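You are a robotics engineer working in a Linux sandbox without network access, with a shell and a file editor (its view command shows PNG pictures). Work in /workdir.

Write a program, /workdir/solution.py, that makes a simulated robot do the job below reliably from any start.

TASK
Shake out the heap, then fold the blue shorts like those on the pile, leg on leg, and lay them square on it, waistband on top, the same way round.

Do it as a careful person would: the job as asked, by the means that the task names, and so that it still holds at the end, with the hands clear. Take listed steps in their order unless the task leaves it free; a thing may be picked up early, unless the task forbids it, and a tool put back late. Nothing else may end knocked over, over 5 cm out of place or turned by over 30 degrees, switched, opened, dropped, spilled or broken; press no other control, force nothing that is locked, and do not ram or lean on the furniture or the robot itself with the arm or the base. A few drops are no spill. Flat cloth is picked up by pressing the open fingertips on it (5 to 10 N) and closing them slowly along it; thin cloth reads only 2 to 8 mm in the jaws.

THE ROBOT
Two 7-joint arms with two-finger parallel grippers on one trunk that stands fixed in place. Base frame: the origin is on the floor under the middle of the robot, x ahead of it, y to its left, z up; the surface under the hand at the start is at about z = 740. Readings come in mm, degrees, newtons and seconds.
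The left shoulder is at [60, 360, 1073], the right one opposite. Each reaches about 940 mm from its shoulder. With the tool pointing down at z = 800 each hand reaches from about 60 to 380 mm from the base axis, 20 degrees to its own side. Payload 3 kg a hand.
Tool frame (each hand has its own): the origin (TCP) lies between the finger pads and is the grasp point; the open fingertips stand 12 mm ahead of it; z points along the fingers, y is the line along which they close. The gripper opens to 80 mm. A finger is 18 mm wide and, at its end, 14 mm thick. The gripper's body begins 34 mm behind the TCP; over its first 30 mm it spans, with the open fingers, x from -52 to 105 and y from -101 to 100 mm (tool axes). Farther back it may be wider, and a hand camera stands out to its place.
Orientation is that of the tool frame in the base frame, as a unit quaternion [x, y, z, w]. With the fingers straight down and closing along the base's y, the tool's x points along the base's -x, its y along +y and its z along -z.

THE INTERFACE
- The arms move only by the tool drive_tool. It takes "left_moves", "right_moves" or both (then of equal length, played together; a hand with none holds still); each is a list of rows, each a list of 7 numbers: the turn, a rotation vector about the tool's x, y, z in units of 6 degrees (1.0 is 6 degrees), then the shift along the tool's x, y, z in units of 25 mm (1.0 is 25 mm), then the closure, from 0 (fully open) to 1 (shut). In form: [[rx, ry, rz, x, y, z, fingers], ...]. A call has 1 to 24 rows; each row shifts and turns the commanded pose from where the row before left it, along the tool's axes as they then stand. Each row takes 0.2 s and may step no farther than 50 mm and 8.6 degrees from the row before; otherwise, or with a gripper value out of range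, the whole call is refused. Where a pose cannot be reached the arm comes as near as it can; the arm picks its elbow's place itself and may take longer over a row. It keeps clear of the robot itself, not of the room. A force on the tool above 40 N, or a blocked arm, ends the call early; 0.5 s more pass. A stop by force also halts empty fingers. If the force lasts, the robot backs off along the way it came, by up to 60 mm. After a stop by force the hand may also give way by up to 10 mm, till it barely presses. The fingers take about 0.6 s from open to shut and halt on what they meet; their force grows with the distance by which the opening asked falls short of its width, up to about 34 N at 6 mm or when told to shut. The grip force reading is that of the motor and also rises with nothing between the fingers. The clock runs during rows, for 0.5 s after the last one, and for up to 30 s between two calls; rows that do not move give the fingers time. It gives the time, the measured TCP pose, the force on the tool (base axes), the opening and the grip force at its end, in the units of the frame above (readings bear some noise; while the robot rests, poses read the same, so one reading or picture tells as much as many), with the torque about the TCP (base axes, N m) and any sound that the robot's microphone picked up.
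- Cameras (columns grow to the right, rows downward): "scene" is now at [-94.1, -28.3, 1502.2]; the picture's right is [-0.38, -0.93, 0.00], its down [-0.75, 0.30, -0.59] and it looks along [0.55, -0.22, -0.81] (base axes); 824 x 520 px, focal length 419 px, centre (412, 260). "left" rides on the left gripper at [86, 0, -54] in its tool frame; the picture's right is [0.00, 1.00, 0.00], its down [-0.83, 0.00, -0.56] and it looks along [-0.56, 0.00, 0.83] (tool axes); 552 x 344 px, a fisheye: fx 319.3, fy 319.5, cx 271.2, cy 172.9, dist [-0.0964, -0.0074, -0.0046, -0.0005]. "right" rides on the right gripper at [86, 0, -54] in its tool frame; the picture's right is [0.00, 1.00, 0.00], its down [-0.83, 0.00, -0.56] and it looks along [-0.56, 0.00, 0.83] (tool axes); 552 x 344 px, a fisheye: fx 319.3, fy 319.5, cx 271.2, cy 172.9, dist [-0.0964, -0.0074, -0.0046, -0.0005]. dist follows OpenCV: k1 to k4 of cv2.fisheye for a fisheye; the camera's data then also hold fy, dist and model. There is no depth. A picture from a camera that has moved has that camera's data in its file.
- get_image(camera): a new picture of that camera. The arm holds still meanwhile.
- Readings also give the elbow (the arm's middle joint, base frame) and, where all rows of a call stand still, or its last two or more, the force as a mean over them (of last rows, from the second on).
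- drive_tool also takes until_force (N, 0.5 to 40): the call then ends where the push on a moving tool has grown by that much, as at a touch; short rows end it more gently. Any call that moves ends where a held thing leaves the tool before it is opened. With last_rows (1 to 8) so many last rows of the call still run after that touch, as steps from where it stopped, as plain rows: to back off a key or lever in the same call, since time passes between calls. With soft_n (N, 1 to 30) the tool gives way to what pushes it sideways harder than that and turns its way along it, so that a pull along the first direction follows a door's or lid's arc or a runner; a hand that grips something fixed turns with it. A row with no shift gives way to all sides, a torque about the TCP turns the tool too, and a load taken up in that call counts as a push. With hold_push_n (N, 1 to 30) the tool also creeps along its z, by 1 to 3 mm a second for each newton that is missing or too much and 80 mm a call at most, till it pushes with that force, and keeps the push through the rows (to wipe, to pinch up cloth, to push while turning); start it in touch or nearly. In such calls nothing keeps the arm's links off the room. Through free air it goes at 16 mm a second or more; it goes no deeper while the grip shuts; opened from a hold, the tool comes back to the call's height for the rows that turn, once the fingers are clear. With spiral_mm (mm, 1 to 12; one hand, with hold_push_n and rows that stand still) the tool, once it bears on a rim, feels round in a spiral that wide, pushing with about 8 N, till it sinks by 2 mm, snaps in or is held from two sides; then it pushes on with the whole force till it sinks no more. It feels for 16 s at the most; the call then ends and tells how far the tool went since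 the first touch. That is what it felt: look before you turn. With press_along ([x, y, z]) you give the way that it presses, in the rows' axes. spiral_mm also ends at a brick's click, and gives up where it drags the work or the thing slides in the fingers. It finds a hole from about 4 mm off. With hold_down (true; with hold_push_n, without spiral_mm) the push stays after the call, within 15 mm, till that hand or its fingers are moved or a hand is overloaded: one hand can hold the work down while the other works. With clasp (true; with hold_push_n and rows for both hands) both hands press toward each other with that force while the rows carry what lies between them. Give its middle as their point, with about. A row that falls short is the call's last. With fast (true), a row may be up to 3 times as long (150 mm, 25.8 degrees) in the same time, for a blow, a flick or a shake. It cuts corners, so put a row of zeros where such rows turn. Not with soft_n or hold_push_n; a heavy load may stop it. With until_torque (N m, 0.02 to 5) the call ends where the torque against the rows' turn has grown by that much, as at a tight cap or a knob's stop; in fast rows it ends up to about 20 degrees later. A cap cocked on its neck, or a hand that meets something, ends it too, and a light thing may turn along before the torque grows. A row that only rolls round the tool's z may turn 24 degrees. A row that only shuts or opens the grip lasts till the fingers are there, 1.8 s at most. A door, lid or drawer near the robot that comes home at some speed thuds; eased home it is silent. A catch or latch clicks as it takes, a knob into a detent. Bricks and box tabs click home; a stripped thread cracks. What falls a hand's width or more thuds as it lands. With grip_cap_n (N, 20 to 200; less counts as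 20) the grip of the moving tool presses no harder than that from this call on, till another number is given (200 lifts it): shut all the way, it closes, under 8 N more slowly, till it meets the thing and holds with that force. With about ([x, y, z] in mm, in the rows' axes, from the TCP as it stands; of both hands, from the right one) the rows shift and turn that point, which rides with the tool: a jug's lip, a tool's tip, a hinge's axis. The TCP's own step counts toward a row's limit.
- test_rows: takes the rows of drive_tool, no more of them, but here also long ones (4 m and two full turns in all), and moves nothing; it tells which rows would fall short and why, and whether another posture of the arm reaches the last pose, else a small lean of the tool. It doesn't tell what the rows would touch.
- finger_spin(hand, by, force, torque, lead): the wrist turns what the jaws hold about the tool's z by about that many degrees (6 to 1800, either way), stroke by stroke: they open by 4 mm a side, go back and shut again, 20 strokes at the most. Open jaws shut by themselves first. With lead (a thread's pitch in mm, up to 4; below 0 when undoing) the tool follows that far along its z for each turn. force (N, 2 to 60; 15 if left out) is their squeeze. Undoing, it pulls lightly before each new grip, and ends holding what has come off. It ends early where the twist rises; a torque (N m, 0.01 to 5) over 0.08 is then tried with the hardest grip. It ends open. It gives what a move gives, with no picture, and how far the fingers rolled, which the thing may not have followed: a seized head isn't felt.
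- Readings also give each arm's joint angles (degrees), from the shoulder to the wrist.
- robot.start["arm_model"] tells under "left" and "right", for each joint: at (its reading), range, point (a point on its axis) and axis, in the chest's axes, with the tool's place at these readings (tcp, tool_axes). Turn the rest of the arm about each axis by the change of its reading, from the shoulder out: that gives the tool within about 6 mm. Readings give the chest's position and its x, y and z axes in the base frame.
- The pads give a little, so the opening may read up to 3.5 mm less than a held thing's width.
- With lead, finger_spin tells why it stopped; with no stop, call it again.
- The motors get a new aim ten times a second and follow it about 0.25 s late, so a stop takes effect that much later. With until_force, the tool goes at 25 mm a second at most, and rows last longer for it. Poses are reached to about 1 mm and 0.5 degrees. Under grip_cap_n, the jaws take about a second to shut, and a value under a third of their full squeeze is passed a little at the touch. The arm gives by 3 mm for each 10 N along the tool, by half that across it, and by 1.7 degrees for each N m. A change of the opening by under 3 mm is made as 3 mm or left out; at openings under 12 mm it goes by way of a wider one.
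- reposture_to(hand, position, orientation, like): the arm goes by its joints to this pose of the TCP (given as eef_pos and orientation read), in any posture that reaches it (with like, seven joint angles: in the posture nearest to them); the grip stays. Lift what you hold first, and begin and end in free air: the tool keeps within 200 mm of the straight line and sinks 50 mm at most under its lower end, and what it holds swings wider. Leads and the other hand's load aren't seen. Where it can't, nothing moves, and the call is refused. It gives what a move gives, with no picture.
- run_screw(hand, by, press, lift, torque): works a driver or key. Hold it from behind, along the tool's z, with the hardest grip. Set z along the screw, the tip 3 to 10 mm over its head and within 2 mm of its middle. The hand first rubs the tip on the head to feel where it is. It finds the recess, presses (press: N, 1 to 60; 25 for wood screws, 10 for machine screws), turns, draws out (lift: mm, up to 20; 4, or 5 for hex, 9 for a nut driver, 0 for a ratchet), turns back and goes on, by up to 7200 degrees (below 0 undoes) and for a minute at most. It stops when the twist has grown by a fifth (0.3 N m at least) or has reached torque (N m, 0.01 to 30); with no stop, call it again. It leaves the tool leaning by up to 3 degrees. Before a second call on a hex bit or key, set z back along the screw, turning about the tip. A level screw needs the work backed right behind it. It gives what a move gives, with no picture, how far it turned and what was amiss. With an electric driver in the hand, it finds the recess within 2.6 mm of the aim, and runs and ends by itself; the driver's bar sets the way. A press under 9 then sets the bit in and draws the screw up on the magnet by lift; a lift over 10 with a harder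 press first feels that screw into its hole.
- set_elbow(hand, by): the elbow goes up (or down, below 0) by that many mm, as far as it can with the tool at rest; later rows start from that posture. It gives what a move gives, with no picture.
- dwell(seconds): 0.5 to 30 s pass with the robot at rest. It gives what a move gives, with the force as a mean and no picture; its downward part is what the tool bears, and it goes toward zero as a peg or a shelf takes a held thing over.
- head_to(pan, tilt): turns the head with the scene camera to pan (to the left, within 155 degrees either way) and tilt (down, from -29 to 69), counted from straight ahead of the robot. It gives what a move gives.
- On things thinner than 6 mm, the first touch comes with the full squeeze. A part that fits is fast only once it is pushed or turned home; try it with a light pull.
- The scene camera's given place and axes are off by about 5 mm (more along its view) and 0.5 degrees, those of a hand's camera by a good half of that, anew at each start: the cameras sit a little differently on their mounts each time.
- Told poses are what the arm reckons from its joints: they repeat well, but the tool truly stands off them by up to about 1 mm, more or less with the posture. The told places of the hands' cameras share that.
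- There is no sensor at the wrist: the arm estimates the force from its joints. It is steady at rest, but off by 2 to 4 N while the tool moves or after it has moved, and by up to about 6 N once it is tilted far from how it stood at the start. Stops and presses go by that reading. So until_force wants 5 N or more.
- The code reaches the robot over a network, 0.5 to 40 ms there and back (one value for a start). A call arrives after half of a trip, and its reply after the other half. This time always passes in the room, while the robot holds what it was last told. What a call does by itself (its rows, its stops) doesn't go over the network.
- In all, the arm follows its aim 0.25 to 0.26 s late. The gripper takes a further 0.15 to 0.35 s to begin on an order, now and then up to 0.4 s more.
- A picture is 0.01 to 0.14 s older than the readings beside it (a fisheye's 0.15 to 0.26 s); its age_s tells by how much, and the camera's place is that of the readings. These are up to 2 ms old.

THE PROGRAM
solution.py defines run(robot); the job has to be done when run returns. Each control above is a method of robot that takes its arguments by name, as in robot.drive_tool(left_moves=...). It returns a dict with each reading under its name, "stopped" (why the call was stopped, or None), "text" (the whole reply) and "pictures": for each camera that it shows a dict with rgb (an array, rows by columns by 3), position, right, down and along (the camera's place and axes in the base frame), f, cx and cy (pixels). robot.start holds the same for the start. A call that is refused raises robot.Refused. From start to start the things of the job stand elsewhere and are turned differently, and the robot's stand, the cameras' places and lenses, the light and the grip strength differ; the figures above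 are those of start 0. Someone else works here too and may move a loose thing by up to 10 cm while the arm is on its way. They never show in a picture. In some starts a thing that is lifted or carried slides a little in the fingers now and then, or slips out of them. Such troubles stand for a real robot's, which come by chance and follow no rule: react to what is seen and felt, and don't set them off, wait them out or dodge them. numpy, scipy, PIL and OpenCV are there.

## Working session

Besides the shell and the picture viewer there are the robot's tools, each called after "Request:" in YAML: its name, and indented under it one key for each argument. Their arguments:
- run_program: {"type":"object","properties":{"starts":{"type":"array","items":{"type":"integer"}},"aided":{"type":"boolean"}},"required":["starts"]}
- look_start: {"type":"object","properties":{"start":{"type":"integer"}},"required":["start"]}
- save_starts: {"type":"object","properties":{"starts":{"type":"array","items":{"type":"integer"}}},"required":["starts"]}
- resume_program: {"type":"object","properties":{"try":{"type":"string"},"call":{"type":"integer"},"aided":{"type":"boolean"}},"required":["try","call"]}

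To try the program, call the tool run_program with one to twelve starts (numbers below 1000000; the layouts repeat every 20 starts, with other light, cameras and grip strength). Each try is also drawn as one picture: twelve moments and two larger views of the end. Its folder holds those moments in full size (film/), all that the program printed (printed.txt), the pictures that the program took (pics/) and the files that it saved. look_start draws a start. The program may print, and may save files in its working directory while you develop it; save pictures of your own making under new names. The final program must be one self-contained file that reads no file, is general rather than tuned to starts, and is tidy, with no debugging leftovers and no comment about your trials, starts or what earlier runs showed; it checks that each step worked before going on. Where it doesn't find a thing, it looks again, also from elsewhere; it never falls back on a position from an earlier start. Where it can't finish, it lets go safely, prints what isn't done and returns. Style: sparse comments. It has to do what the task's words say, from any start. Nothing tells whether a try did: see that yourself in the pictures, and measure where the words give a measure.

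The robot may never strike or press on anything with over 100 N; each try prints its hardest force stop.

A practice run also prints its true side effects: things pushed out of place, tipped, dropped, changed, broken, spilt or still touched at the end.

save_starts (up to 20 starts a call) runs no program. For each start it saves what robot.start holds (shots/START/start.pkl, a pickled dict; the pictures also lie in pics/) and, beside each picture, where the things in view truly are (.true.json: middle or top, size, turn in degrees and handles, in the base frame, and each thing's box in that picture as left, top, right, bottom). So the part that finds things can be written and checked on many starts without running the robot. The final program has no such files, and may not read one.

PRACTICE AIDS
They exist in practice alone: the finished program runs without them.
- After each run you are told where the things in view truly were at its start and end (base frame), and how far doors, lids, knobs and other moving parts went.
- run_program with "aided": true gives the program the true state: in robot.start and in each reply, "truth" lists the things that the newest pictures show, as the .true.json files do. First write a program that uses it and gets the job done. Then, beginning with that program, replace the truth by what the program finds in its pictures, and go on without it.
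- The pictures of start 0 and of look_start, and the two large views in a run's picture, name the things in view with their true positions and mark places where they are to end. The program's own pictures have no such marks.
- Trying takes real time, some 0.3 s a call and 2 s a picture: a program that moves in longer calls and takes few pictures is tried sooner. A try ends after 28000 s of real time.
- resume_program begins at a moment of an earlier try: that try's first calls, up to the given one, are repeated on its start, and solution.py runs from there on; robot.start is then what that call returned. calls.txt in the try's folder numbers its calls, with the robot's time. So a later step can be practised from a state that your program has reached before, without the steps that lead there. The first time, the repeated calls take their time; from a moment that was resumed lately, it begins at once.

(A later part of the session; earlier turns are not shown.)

Request:
run_program:
  starts: [0,1,2,3,4,5,7,8,10,13,14,18]
  aided: true

```text
start 0: the program ran to its end; ended at 561 s after 262 calls; force stops 6, the hardest at 55 N; side effects: none; picture: runs/017_start0/film.png
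truly, at the start (base frame, mm): blue work shorts middle [463.0, -174.0, 774.0], its own corners (two of the hem, then the upper outer ends) [[484.0, -218.0, 741.0], [495.0, -106.0, 741.0], [501.0, -96.0, 766.0], [501.0, -213.0, 762.0]], the middle of its top edge [462.0, -91.0, 784.0], 18% lying open; folded work shorts middle [559.0, 233.0, 764.0], turned -88.0 degrees; folded work shorts middle [549.0, 229.0, 748.0], turned -90.0 degrees
truly, at the end (base frame, mm): blue work shorts middle [615.0, -241.0, 750.0], its own corners (two of the hem, then the upper outer ends) [[745.0, -580.0, 746.0], [346.0, -106.0, 761.0], [770.0, 1.0, 746.0], [564.0, -204.0, 758.0]], the middle of its top edge [660.0, -87.0, 745.0], 59% lying open; folded work shorts middle [559.0, 233.0, 764.0], turned -88.0 degrees; folded work shorts middle [549.0, 229.0, 748.0], turned -90.0 degrees
a move was stopped: stopped in row 2 (right hand): the held thing left the tool; the commanded pose is now the measured one
a move was stopped: stopped in row 4 (right hand): the force on the tool passed its limit at 55 N (the readings are from after the stop); the commanded pose is now the measured one
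a move was stopped: stopped in row 4 (right hand): the force on the tool passed its limit at 40 N (the readings are from after the stop); the commanded pose is now the measured one
a move was stopped: stopped in row 4 (right hand): the force on the tool passed its limit at 40 N (the readings are from after the stop); the commanded pose is now the measured one
a move was stopped: stopped in row 4 (right hand): the force on the tool passed its limit at 49 N (the readings are from after the stop); the commanded pose is now the measured one
a move was stopped: stopped in row 4 (right hand): the force on the tool passed its limit at 40 N (the readings are from after the stop); the commanded pose is now the measured one
a move was stopped: stopped in row 4 (right hand): the force on the tool passed its limit at 40 N (the readings are from after the stop); the commanded pose is now the measured one

start 1: the program crashed; ended at 204 s after 98 calls; force stops 2, the hardest at 59 N; side effects: none; picture: runs/017_start1/film.png
truly, at the start (base frame, mm): blue work shorts middle [444.0, -144.0, 773.0], its own corners (two of the hem, then the upper outer ends) [[398.0, -134.0, 741.0], [407.0, -263.0, 741.0], [512.0, -262.0, 745.0], [537.0, -114.0, 742.0]], the middle of its top edge [464.0, -220.0, 741.0], 18% lying open; folded work shorts middle [498.0, 197.0, 764.0], turned -79.0 degrees; folded work shorts middle [491.0, 199.0, 748.0], turned -81.0 degrees
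truly, at the end (base frame, mm): blue work shorts middle [618.0, -250.0, 748.0], its own corners (two of the hem, then the upper outer ends) [[726.0, -548.0, 767.0], [319.0, -159.0, 753.0], [760.0, -10.0, 749.0], [508.0, -198.0, 748.0]], the middle of its top edge [656.0, -96.0, 748.0], 57% lying open; folded work shorts middle [498.0, 197.0, 764.0], turned -79.0 degrees; folded work shorts middle [491.0, 199.0, 748.0], turned -81.0 degrees
w the measured one
Traceback (most recent call last):
  File "solution.py", line 661, in work
    self.string_out(shape)
    ~~~~~~~~~~~~~~~^^^^^^^
  File "solution.py", line 535, in string_out
    self.pick_heap(shape)
    ~~~~~~~~~~~~~~^^^^^^^
  File "solution.py", line 516, in pick_heap
    arms.press_and_shut(["right"])
    ~~~~~~~~~~~~~~~~~~~^^^^^^^^^^^
  File "solution.py", line 210, in press_and_shut
    self.play({hand: [(self.at(hand), self.frame(hand), closure)
    ~~~~~~~~~^^^^^^^^^^^^^^^^^^^^^^^^^^^^^^^^^^^^^^^^^^^^^^^^^^^
  File "solution.py", line 696, in _logged_play
    return _play(self, tracks, **kw)
  File "solution.py", line 153, in play
    raise Setback(f"a move was stopped: {self.state['stopped']}")
<run_path>.Setback: a move was stopped: stopped in row 4 (right hand): the held thing left the tool; the commanded pose is now the measured one

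During handling of the above exception, another exception occurred:

Traceback (most recent call last):
  File "solution.py", line 716, in run
    (_experiment if "_experiment" in globals() else _run)(_Counting(robot))
    ~~~~~~~~~~~~~~~~~~~~~~~~~~~~~~~~~~~~~~~~~~~~~~~~~~~~~^^^^^^^^^^^^^^^^^^
  File "solution.py", line 673, in run
    Job(robot).work()
    ~~~~~~~~~~~~~~~^^
  File "solution.py", line 667, in work
    self.let_go()
    ~~~~~~~~~~~^^
  File "solution.py", line 618, in let_go
    arms.move(**{hand: (above(arms.at(hand), max(arms.at(hand)[2], 900)),) for hand in holding})
    ~~~~~~~~~^^^^^^^^^^^^^^^^^^^^^^^^^^^^^^^^^^^^^^^^^^^^^^^^^^^^^^^^^^^^^^^^^^^^^^^^^^^^^^^^^^^
  File "solution.py", line 188, in move
    return self.play({hand: track + track[-1:] * rest for hand, track in tracks.items()}, **options)
           ~~~~~~~~~^^^^^^^^^^^^^^^^^^^^^^^^^^^^^^^^^^^^^^^^^^^^^^^^^^^^^^^^^^^^^^^^^^^^^^^^^^^^^^^^
  File "solution.py", line 696, in _logged_play
    return _play(self, tracks, **kw)
  File "solution.py", line 149, in play
    raise Setback(f"the cloth slipped from the {hand} hand")
<run_path>.Setback: the cloth slipped from the right hand

start 2: the program ran to its end; ended at 628 s after 287 calls; force stops 6, the hardest at 52 N; side effects: none; picture: runs/017_start2/film.png
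truly, at the start (base frame, mm): blue work shorts middle [444.0, -144.0, 773.0], its own corners (two of the hem, then the upper outer ends) [[398.0, -134.0, 741.0], [407.0, -263.0, 741.0], [512.0, -262.0, 745.0], [537.0, -114.0, 742.0]], the middle of its top edge [464.0, -220.0, 741.0], 18% lying open; folded work shorts middle [510.0, 204.0, 764.0], turned -77.0 degrees; folded work shorts middle [502.0, 207.0, 748.0], turned -79.0 degrees
truly, at the end (base frame, mm): blue work shorts middle [635.0, -229.0, 748.0], its own corners (two of the hem, then the upper outer ends) [[332.0, -124.0, 757.0], [780.0, -569.0, 749.0], [546.0, -169.0, 741.0], [763.0, 15.0, 771.0]], the middle of its top edge [690.0, -62.0, 742.0], 60% lying open; folded work shorts middle [510.0, 204.0, 764.0], turned -77.0 degrees; folded work shorts middle [502.0, 207.0, 748.0], turned -79.0 degrees
a move was stopped: stopped in row 4 (right hand): the force on the tool passed its limit at 40 N (the readings are from after the stop); the commanded pose is now the measured one
a move was stopped: stopped in row 4 (right hand): the force on the tool passed its limit at 52 N (the readings are from after the stop); the commanded pose is now the measured one
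a move was stopped: stopped in row 4 (right hand): the force on the tool passed its limit at 40 N (the readings are from after the stop); the commanded pose is now the measured one
a move was stopped: stopped in row 4 (right hand): the force on the tool passed its limit at 40 N (the readings are from after the stop); the commanded pose is now the measured one
a move was stopped: stopped in row 4 (right hand): the force on the tool passed its limit at 40 N (the readings are from after the stop); the commanded pose is now the measured one
the left hand fell short
a move was stopped: stopped in row 4 (right hand): the force on the tool passed its limit at 40 N (the readings are from after the stop); the commanded pose is now the measured one

start 3: the program ran to its end; ended at 688 s after 310 calls; force stops 7, the hardest at 48 N; side effects: none; picture: runs/017_start3/film.png
truly, at the start (base frame, mm): blue work shorts middle [463.0, -174.0, 774.0], its own corners (two of the hem, then the upper outer ends) [[484.0, -218.0, 741.0], [495.0, -106.0, 741.0], [501.0, -96.0, 766.0], [501.0, -213.0, 762.0]], the middle of its top edge [462.0, -91.0, 784.0], 18% lying open; folded work shorts middle [549.0, 244.0, 764.0], turned -86.0 degrees; folded work shorts middle [540.0, 243.0, 748.0], turned -87.0 degrees
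truly, at the end (base frame, mm): blue work shorts middle [551.0, -286.0, 747.0], its own corners (two of the hem, then the upper outer ends) [[782.0, -28.0, 763.0], [772.0, -561.0, 751.0], [335.0, -458.0, 766.0], [336.0, -99.0, 752.0]], the middle of its top edge [332.0, -283.0, 745.0], 74% lying open; folded work shorts middle [549.0, 244.0, 764.0], turned -86.0 degrees; folded work shorts middle [540.0, 243.0, 748.0], turned -87.0 degrees
a move was stopped: stopped in row 4 (right hand): the force on the tool passed its limit at 40 N (the readings are from after the stop); the commanded pose is now the measured one
a move was stopped: stopped in row 4 (right hand): the force on the tool passed its limit at 40 N (the readings are from after the stop); the commanded pose is now the measured one
a move was stopped: stopped in row 4 (right hand): the force on the tool passed its limit at 46 N (the readings are from after the stop); the commanded pose is now the measured one
a move was stopped: stopped in row 4 (right hand): the force on the tool passed its limit at 40 N (the readings are from after the stop); the commanded pose is now the measured one
a move was stopped: stopped in row 4 (right hand): the force on the tool passed its limit at 48 N (the readings are from after the stop); the commanded pose is now the measured one
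a move was stopped: stopped in row 4 (right hand): the force on the tool passed its limit at 40 N (the readings are from after the stop); the commanded pose is now the measured one
a move was stopped: stopped in row 4 (right hand): the force on the tool passed its limit at 40 N (the readings are from after the stop); the commanded pose is now the measured one

start 4: the program ran to its end; ended at 649 s after 300 calls; force stops 7, the hardest at 57 N; side effects: none; picture: runs/017_start4/film.png
truly, at the start (base frame, mm): blue work shorts middle [456.0, -185.0, 773.0], its own corners (two of the hem, then the upper outer ends) [[502.0, -196.0, 741.0], [493.0, -67.0, 741.0], [388.0, -67.0, 745.0], [363.0, -216.0, 742.0]], the middle of its top edge [436.0, -110.0, 741.0], 18% lying open; folded work shorts middle [499.0, 202.0, 764.0], turned -79.0 degrees; folded work shorts middle [492.0, 204.0, 748.0], turned -80.0 degrees
truly, at the end (base frame, mm): blue work shorts middle [545.0, -291.0, 748.0], its own corners (two of the hem, then the upper outer ends) [[788.0, -30.0, 745.0], [780.0, -552.0, 752.0], [328.0, -473.0, 756.0], [325.0, -115.0, 756.0]], the middle of its top edge [321.0, -289.0, 751.0], 71% lying open; folded work shorts middle [499.0, 202.0, 764.0], turned -79.0 degrees; folded work shorts middle [492.0, 204.0, 748.0], turned -80.0 degrees
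a move was stopped: stopped in row 4 (right hand): the force on the tool passed its limit at 57 N (the readings are from after the stop); the commanded pose is now the measured one
a move was stopped: stopped in row 4 (right hand): the force on the tool passed its limit at 40 N (the readings are from after the stop); the commanded pose is now the measured one
a move was stopped: stopped in row 4 (right hand): the force on the tool passed its limit at 40 N (the readings are from after the stop); the commanded pose is now the measured one
a move was stopped: stopped in row 4 (right hand): the force on the tool passed its limit at 46 N (the readings are from after the stop); the commanded pose is now the measured one
a move was stopped: stopped in row 4 (right hand): the force on the tool passed its limit at 40 N (the readings are from after the stop); the commanded pose is now the measured one
a move was stopped: stopped in row 4 (right hand): the force on the tool passed its limit at 40 N (the readings are from after the stop); the commanded pose is now the measured one
a move was stopped: stopped in row 4 (right hand): the force on the tool passed its limit at 47 N (the readings are from after the stop); the commanded pose is now the measured one

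start 5: the program crashed; ended at 138 s after 76 calls; force stops 2, the hardest at 56 N; side effects: shorts is still touched; picture: runs/017_start5/film.png
truly, at the start (base frame, mm): blue work shorts middle [456.0, -186.0, 773.0], its own corners (two of the hem, then the upper outer ends) [[502.0, -196.0, 741.0], [493.0, -67.0, 741.0], [388.0, -68.0, 745.0], [363.0, -216.0, 742.0]], the middle of its top edge [436.0, -110.0, 741.0], 18% lying open; folded work shorts middle [476.0, 155.0, 764.0], turned -93.0 degrees; folded work shorts middle [465.0, 154.0, 748.0], turned -95.0 degrees
truly, at the end (base frame, mm): blue work shorts middle [634.0, -285.0, 749.0], its own corners (two of the hem, then the upper outer ends) [[750.0, -544.0, 783.0], [353.0, -224.0, 755.0], [758.0, -23.0, 742.0], [497.0, -230.0, 742.0]], the middle of its top edge [647.0, -102.0, 742.0], 53% lying open; folded work shorts middle [465.0, 154.0, 748.0], turned -95.0 degrees; folded work shorts middle [476.0, 155.0, 764.0], turned -93.0 degrees
ent call last):
  File "solution.py", line 662, in work
    self.shake_and_lay(540, 765)
    ~~~~~~~~~~~~~~~~~~^^^^^^^^^^
  File "solution.py", line 561, in shake_and_lay
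    self.sweep_off({hand: towards(0) for hand in HANDS}, 40)
    ~~~~~~~~~~~~~~^^^^^^^^^^^^^^^^^^^^^^^^^^^^^^^^^^^^^^^^^^
  File "solution.py", line 508, in sweep_off
    arms.move(step=12, **ways)
    ~~~~~~~~~^^^^^^^^^^^^^^^^^
  File "solution.py", line 188, in move
    return self.play({hand: track + track[-1:] * rest for hand, track in tracks.items()}, **options)
           ~~~~~~~~~^^^^^^^^^^^^^^^^^^^^^^^^^^^^^^^^^^^^^^^^^^^^^^^^^^^^^^^^^^^^^^^^^^^^^^^^^^^^^^^^
  File "solution.py", line 696, in _logged_play
    return _play(self, tracks, **kw)
  File "solution.py", line 153, in play
    raise Setback(f"a move was stopped: {self.state['stopped']}")
<run_path>.Setback: a move was stopped: stopped in row 4 (right hand): the force on the tool passed its limit at 56 N (the readings are from after the stop); the commanded pose is now the measured one

During handling of the above exception, another exception occurred:

Traceback (most recent call last):
  File "solution.py", line 716, in run
    (_experiment if "_experiment" in globals() else _run)(_Counting(robot))
    ~~~~~~~~~~~~~~~~~~~~~~~~~~~~~~~~~~~~~~~~~~~~~~~~~~~~~^^^^^^^^^^^^^^^^^^
  File "solution.py", line 673, in run
    Job(robot).work()
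    ~~~~~~~~~~~~~~~^^
  File "solution.py", line 667, in work
    self.let_go()
    ~~~~~~~~~~~^^
  File "solution.py", line 623, in let_go
    arms.move(left=(None, None, 0), right=(None, None, 0))
    ~~~~~~~~~^^^^^^^^^^^^^^^^^^^^^^^^^^^^^^^^^^^^^^^^^^^^^
  File "solution.py", line 188, in move
    return self.play({hand: track + track[-1:] * rest for hand, track in tracks.items()}, **options)
           ~~~~~~~~~^^^^^^^^^^^^^^^^^^^^^^^^^^^^^^^^^^^^^^^^^^^^^^^^^^^^^^^^^^^^^^^^^^^^^^^^^^^^^^^^
  File "solution.py", line 696, in _logged_play
    return _play(self, tracks, **kw)
  File "solution.py", line 153, in play
    raise Setback(f"a move was stopped: {self.state['stopped']}")
<run_path>.Setback: a move was stopped: stopped in row 1 (right hand): the force on the tool passed its limit at 40 N (the readings are from after the stop); the commanded pose is now the measured one

start 7: the program crashed; ended at 211 s after 103 calls; force stops 2, the hardest at 60 N; side effects: none; picture: runs/017_start7/film.png
truly, at the start (base frame, mm): blue work shorts middle [437.0, -156.0, 774.0], its own corners (two of the hem, then the upper outer ends) [[416.0, -112.0, 741.0], [405.0, -224.0, 741.0], [399.0, -234.0, 766.0], [399.0, -117.0, 762.0]], the middle of its top edge [438.0, -239.0, 784.0], 18% lying open; folded work shorts middle [492.0, 219.0, 764.0], turned -98.0 degrees; folded work shorts middle [483.0, 224.0, 748.0], turned -100.0 degrees
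truly, at the end (base frame, mm): blue work shorts middle [621.0, -266.0, 750.0], its own corners (two of the hem, then the upper outer ends) [[738.0, -577.0, 760.0], [332.0, -171.0, 753.0], [742.0, 4.0, 749.0], [568.0, -230.0, 759.0]], the middle of its top edge [630.0, -116.0, 741.0], 52% lying open; folded work shorts middle [492.0, 219.0, 764.0], turned -98.0 degrees; folded work shorts middle [483.0, 224.0, 748.0], turned -100.0 degrees
w the measured one
Traceback (most recent call last):
  File "solution.py", line 661, in work
    self.string_out(shape)
    ~~~~~~~~~~~~~~~^^^^^^^
  File "solution.py", line 535, in string_out
    self.pick_heap(shape)
    ~~~~~~~~~~~~~~^^^^^^^
  File "solution.py", line 516, in pick_heap
    arms.press_and_shut(["right"])
    ~~~~~~~~~~~~~~~~~~~^^^^^^^^^^^
  File "solution.py", line 210, in press_and_shut
    self.play({hand: [(self.at(hand), self.frame(hand), closure)
    ~~~~~~~~~^^^^^^^^^^^^^^^^^^^^^^^^^^^^^^^^^^^^^^^^^^^^^^^^^^^
  File "solution.py", line 696, in _logged_play
    return _play(self, tracks, **kw)
  File "solution.py", line 153, in play
    raise Setback(f"a move was stopped: {self.state['stopped']}")
<run_path>.Setback: a move was stopped: stopped in row 3 (right hand): the held thing left the tool; the commanded pose is now the measured one

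During handling of the above exception, another exception occurred:

Traceback (most recent call last):
  File "solution.py", line 716, in run
    (_experiment if "_experiment" in globals() else _run)(_Counting(robot))
    ~~~~~~~~~~~~~~~~~~~~~~~~~~~~~~~~~~~~~~~~~~~~~~~~~~~~~^^^^^^^^^^^^^^^^^^
  File "solution.py", line 673, in run
    Job(robot).work()
    ~~~~~~~~~~~~~~~^^
  File "solution.py", line 667, in work
    self.let_go()
    ~~~~~~~~~~~^^
  File "solution.py", line 618, in let_go
    arms.move(**{hand: (above(arms.at(hand), max(arms.at(hand)[2], 900)),) for hand in holding})
    ~~~~~~~~~^^^^^^^^^^^^^^^^^^^^^^^^^^^^^^^^^^^^^^^^^^^^^^^^^^^^^^^^^^^^^^^^^^^^^^^^^^^^^^^^^^^
  File "solution.py", line 188, in move
    return self.play({hand: track + track[-1:] * rest for hand, track in tracks.items()}, **options)
           ~~~~~~~~~^^^^^^^^^^^^^^^^^^^^^^^^^^^^^^^^^^^^^^^^^^^^^^^^^^^^^^^^^^^^^^^^^^^^^^^^^^^^^^^^
  File "solution.py", line 696, in _logged_play
    return _play(self, tracks, **kw)
  File "solution.py", line 149, in play
    raise Setback(f"the cloth slipped from the {hand} hand")
<run_path>.Setback: the cloth slipped from the right hand

start 8: the program ran to its end; ended at 626 s after 293 calls; force stops 7, the hardest at 48 N; side effects: none; picture: runs/017_start8/film.png
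truly, at the start (base frame, mm): blue work shorts middle [456.0, -185.0, 773.0], its own corners (two of the hem, then the upper outer ends) [[502.0, -196.0, 741.0], [493.0, -67.0, 741.0], [388.0, -67.0, 745.0], [363.0, -216.0, 742.0]], the middle of its top edge [436.0, -110.0, 741.0], 18% lying open; folded work shorts middle [554.0, 175.0, 764.0], turned -92.0 degrees; folded work shorts middle [544.0, 172.0, 748.0], turned -93.0 degrees
truly, at the end (base frame, mm): blue work shorts middle [573.0, -321.0, 748.0], its own corners (two of the hem, then the upper outer ends) [[786.0, -537.0, 749.0], [781.0, -5.0, 747.0], [333.0, -164.0, 753.0], [393.0, -524.0, 762.0]], the middle of its top edge [355.0, -348.0, 742.0], 73% lying open; folded work shorts middle [554.0, 175.0, 764.0], turned -92.0 degrees; folded work shorts middle [544.0, 172.0, 748.0], turned -93.0 degrees
a move was stopped: stopped in row 4 (right hand): the force on the tool passed its limit at 40 N (the readings are from after the stop); the commanded pose is now the measured one
a move was stopped: stopped in row 4 (right hand): the force on the tool passed its limit at 48 N (the readings are from after the stop); the commanded pose is now the measured one
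a move was stopped: stopped in row 4 (right hand): the force on the tool passed its limit at 40 N (the readings are from after the stop); the commanded pose is now the measured one
a move was stopped: stopped in row 4 (right hand): the force on the tool passed its limit at 40 N (the readings are from after the stop); the commanded pose is now the measured one
a move was stopped: stopped in row 4 (right hand): the force on the tool passed its limit at 40 N (the readings are from after the stop); the commanded pose is now the measured one
a move was stopped: stopped in row 4 (right hand): the force on the tool passed its limit at 40 N (the readings are from after the stop); the commanded pose is now the measured one
a move was stopped: stopped in row 4 (right hand): the force on the tool passed its limit at 40 N (the readings are from after the stop); the commanded pose is now the measured one

start 10: the program crashed; ended at 98 s after 65 calls; force stops 0; side effects: none; picture: runs/017_start10/film.png
truly, at the start (base frame, mm): blue work shorts middle [463.0, -174.0, 774.0], its own corners (two of the hem, then the upper outer ends) [[484.0, -218.0, 741.0], [495.0, -106.0, 741.0], [501.0, -96.0, 766.0], [501.0, -213.0, 762.0]], the middle of its top edge [462.0, -91.0, 784.0], 18% lying open; folded work shorts middle [532.0, 216.0, 764.0], turned -93.0 degrees; folded work shorts middle [521.0, 215.0, 748.0], turned -95.0 degrees
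truly, at the end (base frame, mm): blue work shorts middle [753.0, -526.0, 773.0], its own corners (two of the hem, then the upper outer ends) [[741.0, -536.0, 741.0], [747.0, -520.0, 743.0], [733.0, -462.0, 755.0], [821.0, -488.0, 757.0]], the middle of its top edge [703.0, -467.0, 766.0], 17% lying open; folded work shorts middle [532.0, 216.0, 764.0], turned -93.0 degrees; folded work shorts middle [521.0, 215.0, 748.0], turned -95.0 degrees
w the measured one
Traceback (most recent call last):
  File "solution.py", line 661, in work
    self.string_out(shape)
    ~~~~~~~~~~~~~~~^^^^^^^
  File "solution.py", line 535, in string_out
    self.pick_heap(shape)
    ~~~~~~~~~~~~~~^^^^^^^
  File "solution.py", line 516, in pick_heap
    arms.press_and_shut(["right"])
    ~~~~~~~~~~~~~~~~~~~^^^^^^^^^^^
  File "solution.py", line 210, in press_and_shut
    self.play({hand: [(self.at(hand), self.frame(hand), closure)
    ~~~~~~~~~^^^^^^^^^^^^^^^^^^^^^^^^^^^^^^^^^^^^^^^^^^^^^^^^^^^
  File "solution.py", line 696, in _logged_play
    return _play(self, tracks, **kw)
  File "solution.py", line 153, in play
    raise Setback(f"a move was stopped: {self.state['stopped']}")
<run_path>.Setback: a move was stopped: stopped in row 3 (right hand): the held thing left the tool; the commanded pose is now the measured one

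During handling of the above exception, another exception occurred:

Traceback (most recent call last):
  File "solution.py", line 716, in run
    (_experiment if "_experiment" in globals() else _run)(_Counting(robot))
    ~~~~~~~~~~~~~~~~~~~~~~~~~~~~~~~~~~~~~~~~~~~~~~~~~~~~~^^^^^^^^^^^^^^^^^^
  File "solution.py", line 673, in run
    Job(robot).work()
    ~~~~~~~~~~~~~~~^^
  File "solution.py", line 667, in work
    self.let_go()
    ~~~~~~~~~~~^^
  File "solution.py", line 618, in let_go
    arms.move(**{hand: (above(arms.at(hand), max(arms.at(hand)[2], 900)),) for hand in holding})
    ~~~~~~~~~^^^^^^^^^^^^^^^^^^^^^^^^^^^^^^^^^^^^^^^^^^^^^^^^^^^^^^^^^^^^^^^^^^^^^^^^^^^^^^^^^^^
  File "solution.py", line 188, in move
    return self.play({hand: track + track[-1:] * rest for hand, track in tracks.items()}, **options)
           ~~~~~~~~~^^^^^^^^^^^^^^^^^^^^^^^^^^^^^^^^^^^^^^^^^^^^^^^^^^^^^^^^^^^^^^^^^^^^^^^^^^^^^^^^
  File "solution.py", line 696, in _logged_play
    return _play(self, tracks, **kw)
  File "solution.py", line 149, in play
    raise Setback(f"the cloth slipped from the {hand} hand")
<run_path>.Setback: the cloth slipped from the right hand

start 13: the program crashed; ended at 481 s after 219 calls; force stops 5, the hardest at 40 N; side effects: none; picture: runs/017_start13/film.png
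truly, at the start (base frame, mm): blue work shorts middle [437.0, -156.0, 774.0], its own corners (two of the hem, then the upper outer ends) [[416.0, -112.0, 741.0], [405.0, -224.0, 741.0], [399.0, -234.0, 766.0], [399.0, -117.0, 762.0]], the middle of its top edge [438.0, -239.0, 784.0], 18% lying open; folded work shorts middle [560.0, 153.0, 764.0], turned -95.0 degrees; folded work shorts middle [549.0, 155.0, 748.0], turned -96.0 degrees
truly, at the end (base frame, mm): blue work shorts middle [620.0, -227.0, 749.0], its own corners (two of the hem, then the upper outer ends) [[737.0, -547.0, 753.0], [349.0, -98.0, 747.0], [749.0, 3.0, 768.0], [529.0, -203.0, 785.0]], the middle of its top edge [623.0, -103.0, 756.0], 56% lying open; folded work shorts middle [560.0, 153.0, 764.0], turned -95.0 degrees; folded work shorts middle [549.0, 155.0, 748.0], turned -96.0 degrees
w the measured one
Traceback (most recent call last):
  File "solution.py", line 661, in work
    self.string_out(shape)
    ~~~~~~~~~~~~~~~^^^^^^^
  File "solution.py", line 535, in string_out
    self.pick_heap(shape)
    ~~~~~~~~~~~~~~^^^^^^^
  File "solution.py", line 516, in pick_heap
    arms.press_and_shut(["right"])
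    ~~~~~~~~~~~~~~~~~~~^^^^^^^^^^^
  File "solution.py", line 210, in press_and_shut
    self.play({hand: [(self.at(hand), self.frame(hand), closure)
    ~~~~~~~~~^^^^^^^^^^^^^^^^^^^^^^^^^^^^^^^^^^^^^^^^^^^^^^^^^^^
  File "solution.py", line 696, in _logged_play
    return _play(self, tracks, **kw)
  File "solution.py", line 153, in play
    raise Setback(f"a move was stopped: {self.state['stopped']}")
<run_path>.Setback: a move was stopped: stopped in row 4 (right hand): the held thing left the tool; the commanded pose is now the measured one

During handling of the above exception, another exception occurred:

Traceback (most recent call last):
  File "solution.py", line 716, in run
    (_experiment if "_experiment" in globals() else _run)(_Counting(robot))
    ~~~~~~~~~~~~~~~~~~~~~~~~~~~~~~~~~~~~~~~~~~~~~~~~~~~~~^^^^^^^^^^^^^^^^^^
  File "solution.py", line 673, in run
    Job(robot).work()
    ~~~~~~~~~~~~~~~^^
  File "solution.py", line 667, in work
    self.let_go()
    ~~~~~~~~~~~^^
  File "solution.py", line 618, in let_go
    arms.move(**{hand: (above(arms.at(hand), max(arms.at(hand)[2], 900)),) for hand in holding})
    ~~~~~~~~~^^^^^^^^^^^^^^^^^^^^^^^^^^^^^^^^^^^^^^^^^^^^^^^^^^^^^^^^^^^^^^^^^^^^^^^^^^^^^^^^^^^
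  File "solution.py", line 188, in move
    return self.play({hand: track + track[-1:] * rest for hand, track in tracks.items()}, **options)
           ~~~~~~~~~^^^^^^^^^^^^^^^^^^^^^^^^^^^^^^^^^^^^^^^^^^^^^^^^^^^^^^^^^^^^^^^^^^^^^^^^^^^^^^^^
  File "solution.py", line 696, in _logged_play
    return _play(self, tracks, **kw)
  File "solution.py", line 149, in play
    raise Setback(f"the cloth slipped from the {hand} hand")
<run_path>.Setback: the cloth slipped from the right hand

start 14: the program crashed; ended at 458 s after 221 calls; force stops 4, the hardest at 44 N; side effects: shorts is still touched; picture: runs/017_start14/film.png
truly, at the start (base frame, mm): blue work shorts middle [456.0, -185.0, 773.0], its own corners (two of the hem, then the upper outer ends) [[502.0, -196.0, 741.0], [493.0, -67.0, 741.0], [388.0, -67.0, 745.0], [363.0, -216.0, 742.0]], the middle of its top edge [436.0, -110.0, 741.0], 18% lying open; folded work shorts middle [550.0, 201.0, 764.0], turned -82.0 degrees; folded work shorts middle [542.0, 202.0, 748.0], turned -83.0 degrees
truly, at the end (base frame, mm): blue work shorts middle [208.0, -217.0, 1062.0], its own corners (two of the hem, then the upper outer ends) [[213.0, -559.0, 1221.0], [176.0, 49.0, 1188.0], [177.0, 16.0, 945.0], [206.0, -324.0, 821.0]], the middle of its top edge [206.0, -152.0, 870.0], 16% lying open
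at)],
           ~~~~~~~~~^^^^^^^^^^^^^^^^^^^^^^^^^^^^^^^^^^^^^^^^^^^^^^^^^^^^^^^^^^^^^^^^^^^^^^^^^^
                     right=[(middle - side, down(90)) for middle in np.array(middles, float)], **options)
                     ^^^^^^^^^^^^^^^^^^^^^^^^^^^^^^^^^^^^^^^^^^^^^^^^^^^^^^^^^^^^^^^^^^^^^^^^^^^^^^^^^^^^
  File "solution.py", line 188, in move
    return self.play({hand: track + track[-1:] * rest for hand, track in tracks.items()}, **options)
           ~~~~~~~~~^^^^^^^^^^^^^^^^^^^^^^^^^^^^^^^^^^^^^^^^^^^^^^^^^^^^^^^^^^^^^^^^^^^^^^^^^^^^^^^^
  File "solution.py", line 696, in _logged_play
    return _play(self, tracks, **kw)
  File "solution.py", line 157, in play
    raise Setback(f"the {hand} hand fell short")
<run_path>.Setback: the left hand fell short

During handling of the above exception, another exception occurred:

Traceback (most recent call last):
  File "solution.py", line 716, in run
    (_experiment if "_experiment" in globals() else _run)(_Counting(robot))
    ~~~~~~~~~~~~~~~~~~~~~~~~~~~~~~~~~~~~~~~~~~~~~~~~~~~~~^^^^^^^^^^^^^^^^^^
  File "solution.py", line 673, in run
    Job(robot).work()
    ~~~~~~~~~~~~~~~^^
  File "solution.py", line 667, in work
    self.let_go()
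    ~~~~~~~~~~~^^
  File "solution.py", line 620, in let_go
    arms.move_pair([(560, -300, 830)], arms.span())
    ~~~~~~~~~~~~~~^^^^^^^^^^^^^^^^^^^^^^^^^^^^^^^^^
  File "solution.py", line 200, in move_pair
    return self.move(left=[(middle + side, down(-90)) for middle in np.array(middles, float)],
           ~~~~~~~~~^^^^^^^^^^^^^^^^^^^^^^^^^^^^^^^^^^^^^^^^^^^^^^^^^^^^^^^^^^^^^^^^^^^^^^^^^^
  File "solution.py", line 188, in move
    return self.play({hand: track + track[-1:] * rest for hand, track in tracks.items()}, **options)
           ~~~~~~~~~^^^^^^^^^^^^^^^^^^^^^^^^^^^^^^^^^^^^^^^^^^^^^^^^^^^^^^^^^^^^^^^^^^^^^^^^^^^^^^^^
  File "solution.py", line 696, in _logged_play
    return _play(self, tracks, **kw)
  File "solution.py", line 157, in play
    raise Setback(f"the {hand} hand fell short")
<run_path>.Setback: the left hand fell short

start 18: the program crashed; ended at 325 s after 152 calls; force stops 3, the hardest at 55 N; side effects: none; picture: runs/017_start18/film.png
truly, at the start (base frame, mm): blue work shorts middle [437.0, -156.0, 774.0], its own corners (two of the hem, then the upper outer ends) [[416.0, -112.0, 741.0], [405.0, -224.0, 741.0], [399.0, -234.0, 766.0], [399.0, -117.0, 762.0]], the middle of its top edge [438.0, -239.0, 784.0], 18% lying open; folded work shorts middle [559.0, 146.0, 764.0], turned -98.0 degrees; folded work shorts middle [550.0, 151.0, 748.0], turned -99.0 degrees
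truly, at the end (base frame, mm): blue work shorts middle [633.0, -228.0, 749.0], its own corners (two of the hem, then the upper outer ends) [[378.0, -92.0, 767.0], [748.0, -554.0, 748.0], [516.0, -212.0, 766.0], [748.0, 4.0, 772.0]], the middle of its top edge [638.0, -84.0, 746.0], 57% lying open; folded work shorts middle [559.0, 146.0, 764.0], turned -98.0 degrees; folded work shorts middle [550.0, 151.0, 748.0], turned -99.0 degrees
a move was stopped: stopped in row 4 (right hand): the force on the tool passed its limit at 40 N (the readings are from after the stop); the commanded pose is now the measured one
a move was stopped: stopped in row 4 (right hand): the force on the tool passed its limit at 40 N (the readings are from after the stop); the commanded pose is now the measured one
the cloth slipped from the right hand
a move was stopped: stopped in row 4 (right hand): the force on the tool passed its limit at 55 N (the readings are from after the stop); the commanded pose is now the measured one
Traceback (most recent call last):
  File "solution.py", line 716, in run
    (_experiment if "_experiment" in globals() else _run)(_Counting(robot))
    ~~~~~~~~~~~~~~~~~~~~~~~~~~~~~~~~~~~~~~~~~~~~~~~~~~~~~^^^^^^^^^^^^^^^^^^
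  File "solution.py", line 673, in run
    Job(robot).work()
    ~~~~~~~~~~~~~~~^^
  File "solution.py", line 668, in work
    self.stand_back()
    ~~~~~~~~~~~~~~~^^
  File "solution.py", line 464, in stand_back
    arms.move(step=90, rest=1, left=[(lift["left"],), PARK], right=[(lift["right"],), (lift["right"] + 60 * UP,), LOOK])
    ~~~~~~~~~^^^^^^^^^^^^^^^^^^^^^^^^^^^^^^^^^^^^^^^^^^^^^^^^^^^^^^^^^^^^^^^^^^^^^^^^^^^^^^^^^^^^^^^^^^^^^^^^^^^^^^^^^^^
  File "solution.py", line 188, in move
    return self.play({hand: track + track[-1:] * rest for hand, track in tracks.items()}, **options)
           ~~~~~~~~~^^^^^^^^^^^^^^^^^^^^^^^^^^^^^^^^^^^^^^^^^^^^^^^^^^^^^^^^^^^^^^^^^^^^^^^^^^^^^^^^
  File "solution.py", line 696, in _logged_play
    return _play(self, tracks, **kw)
  File "solution.py", line 157, in play
    raise Setback(f"the {hand} hand fell short")
<run_path>.Setback: the right hand fell short
```

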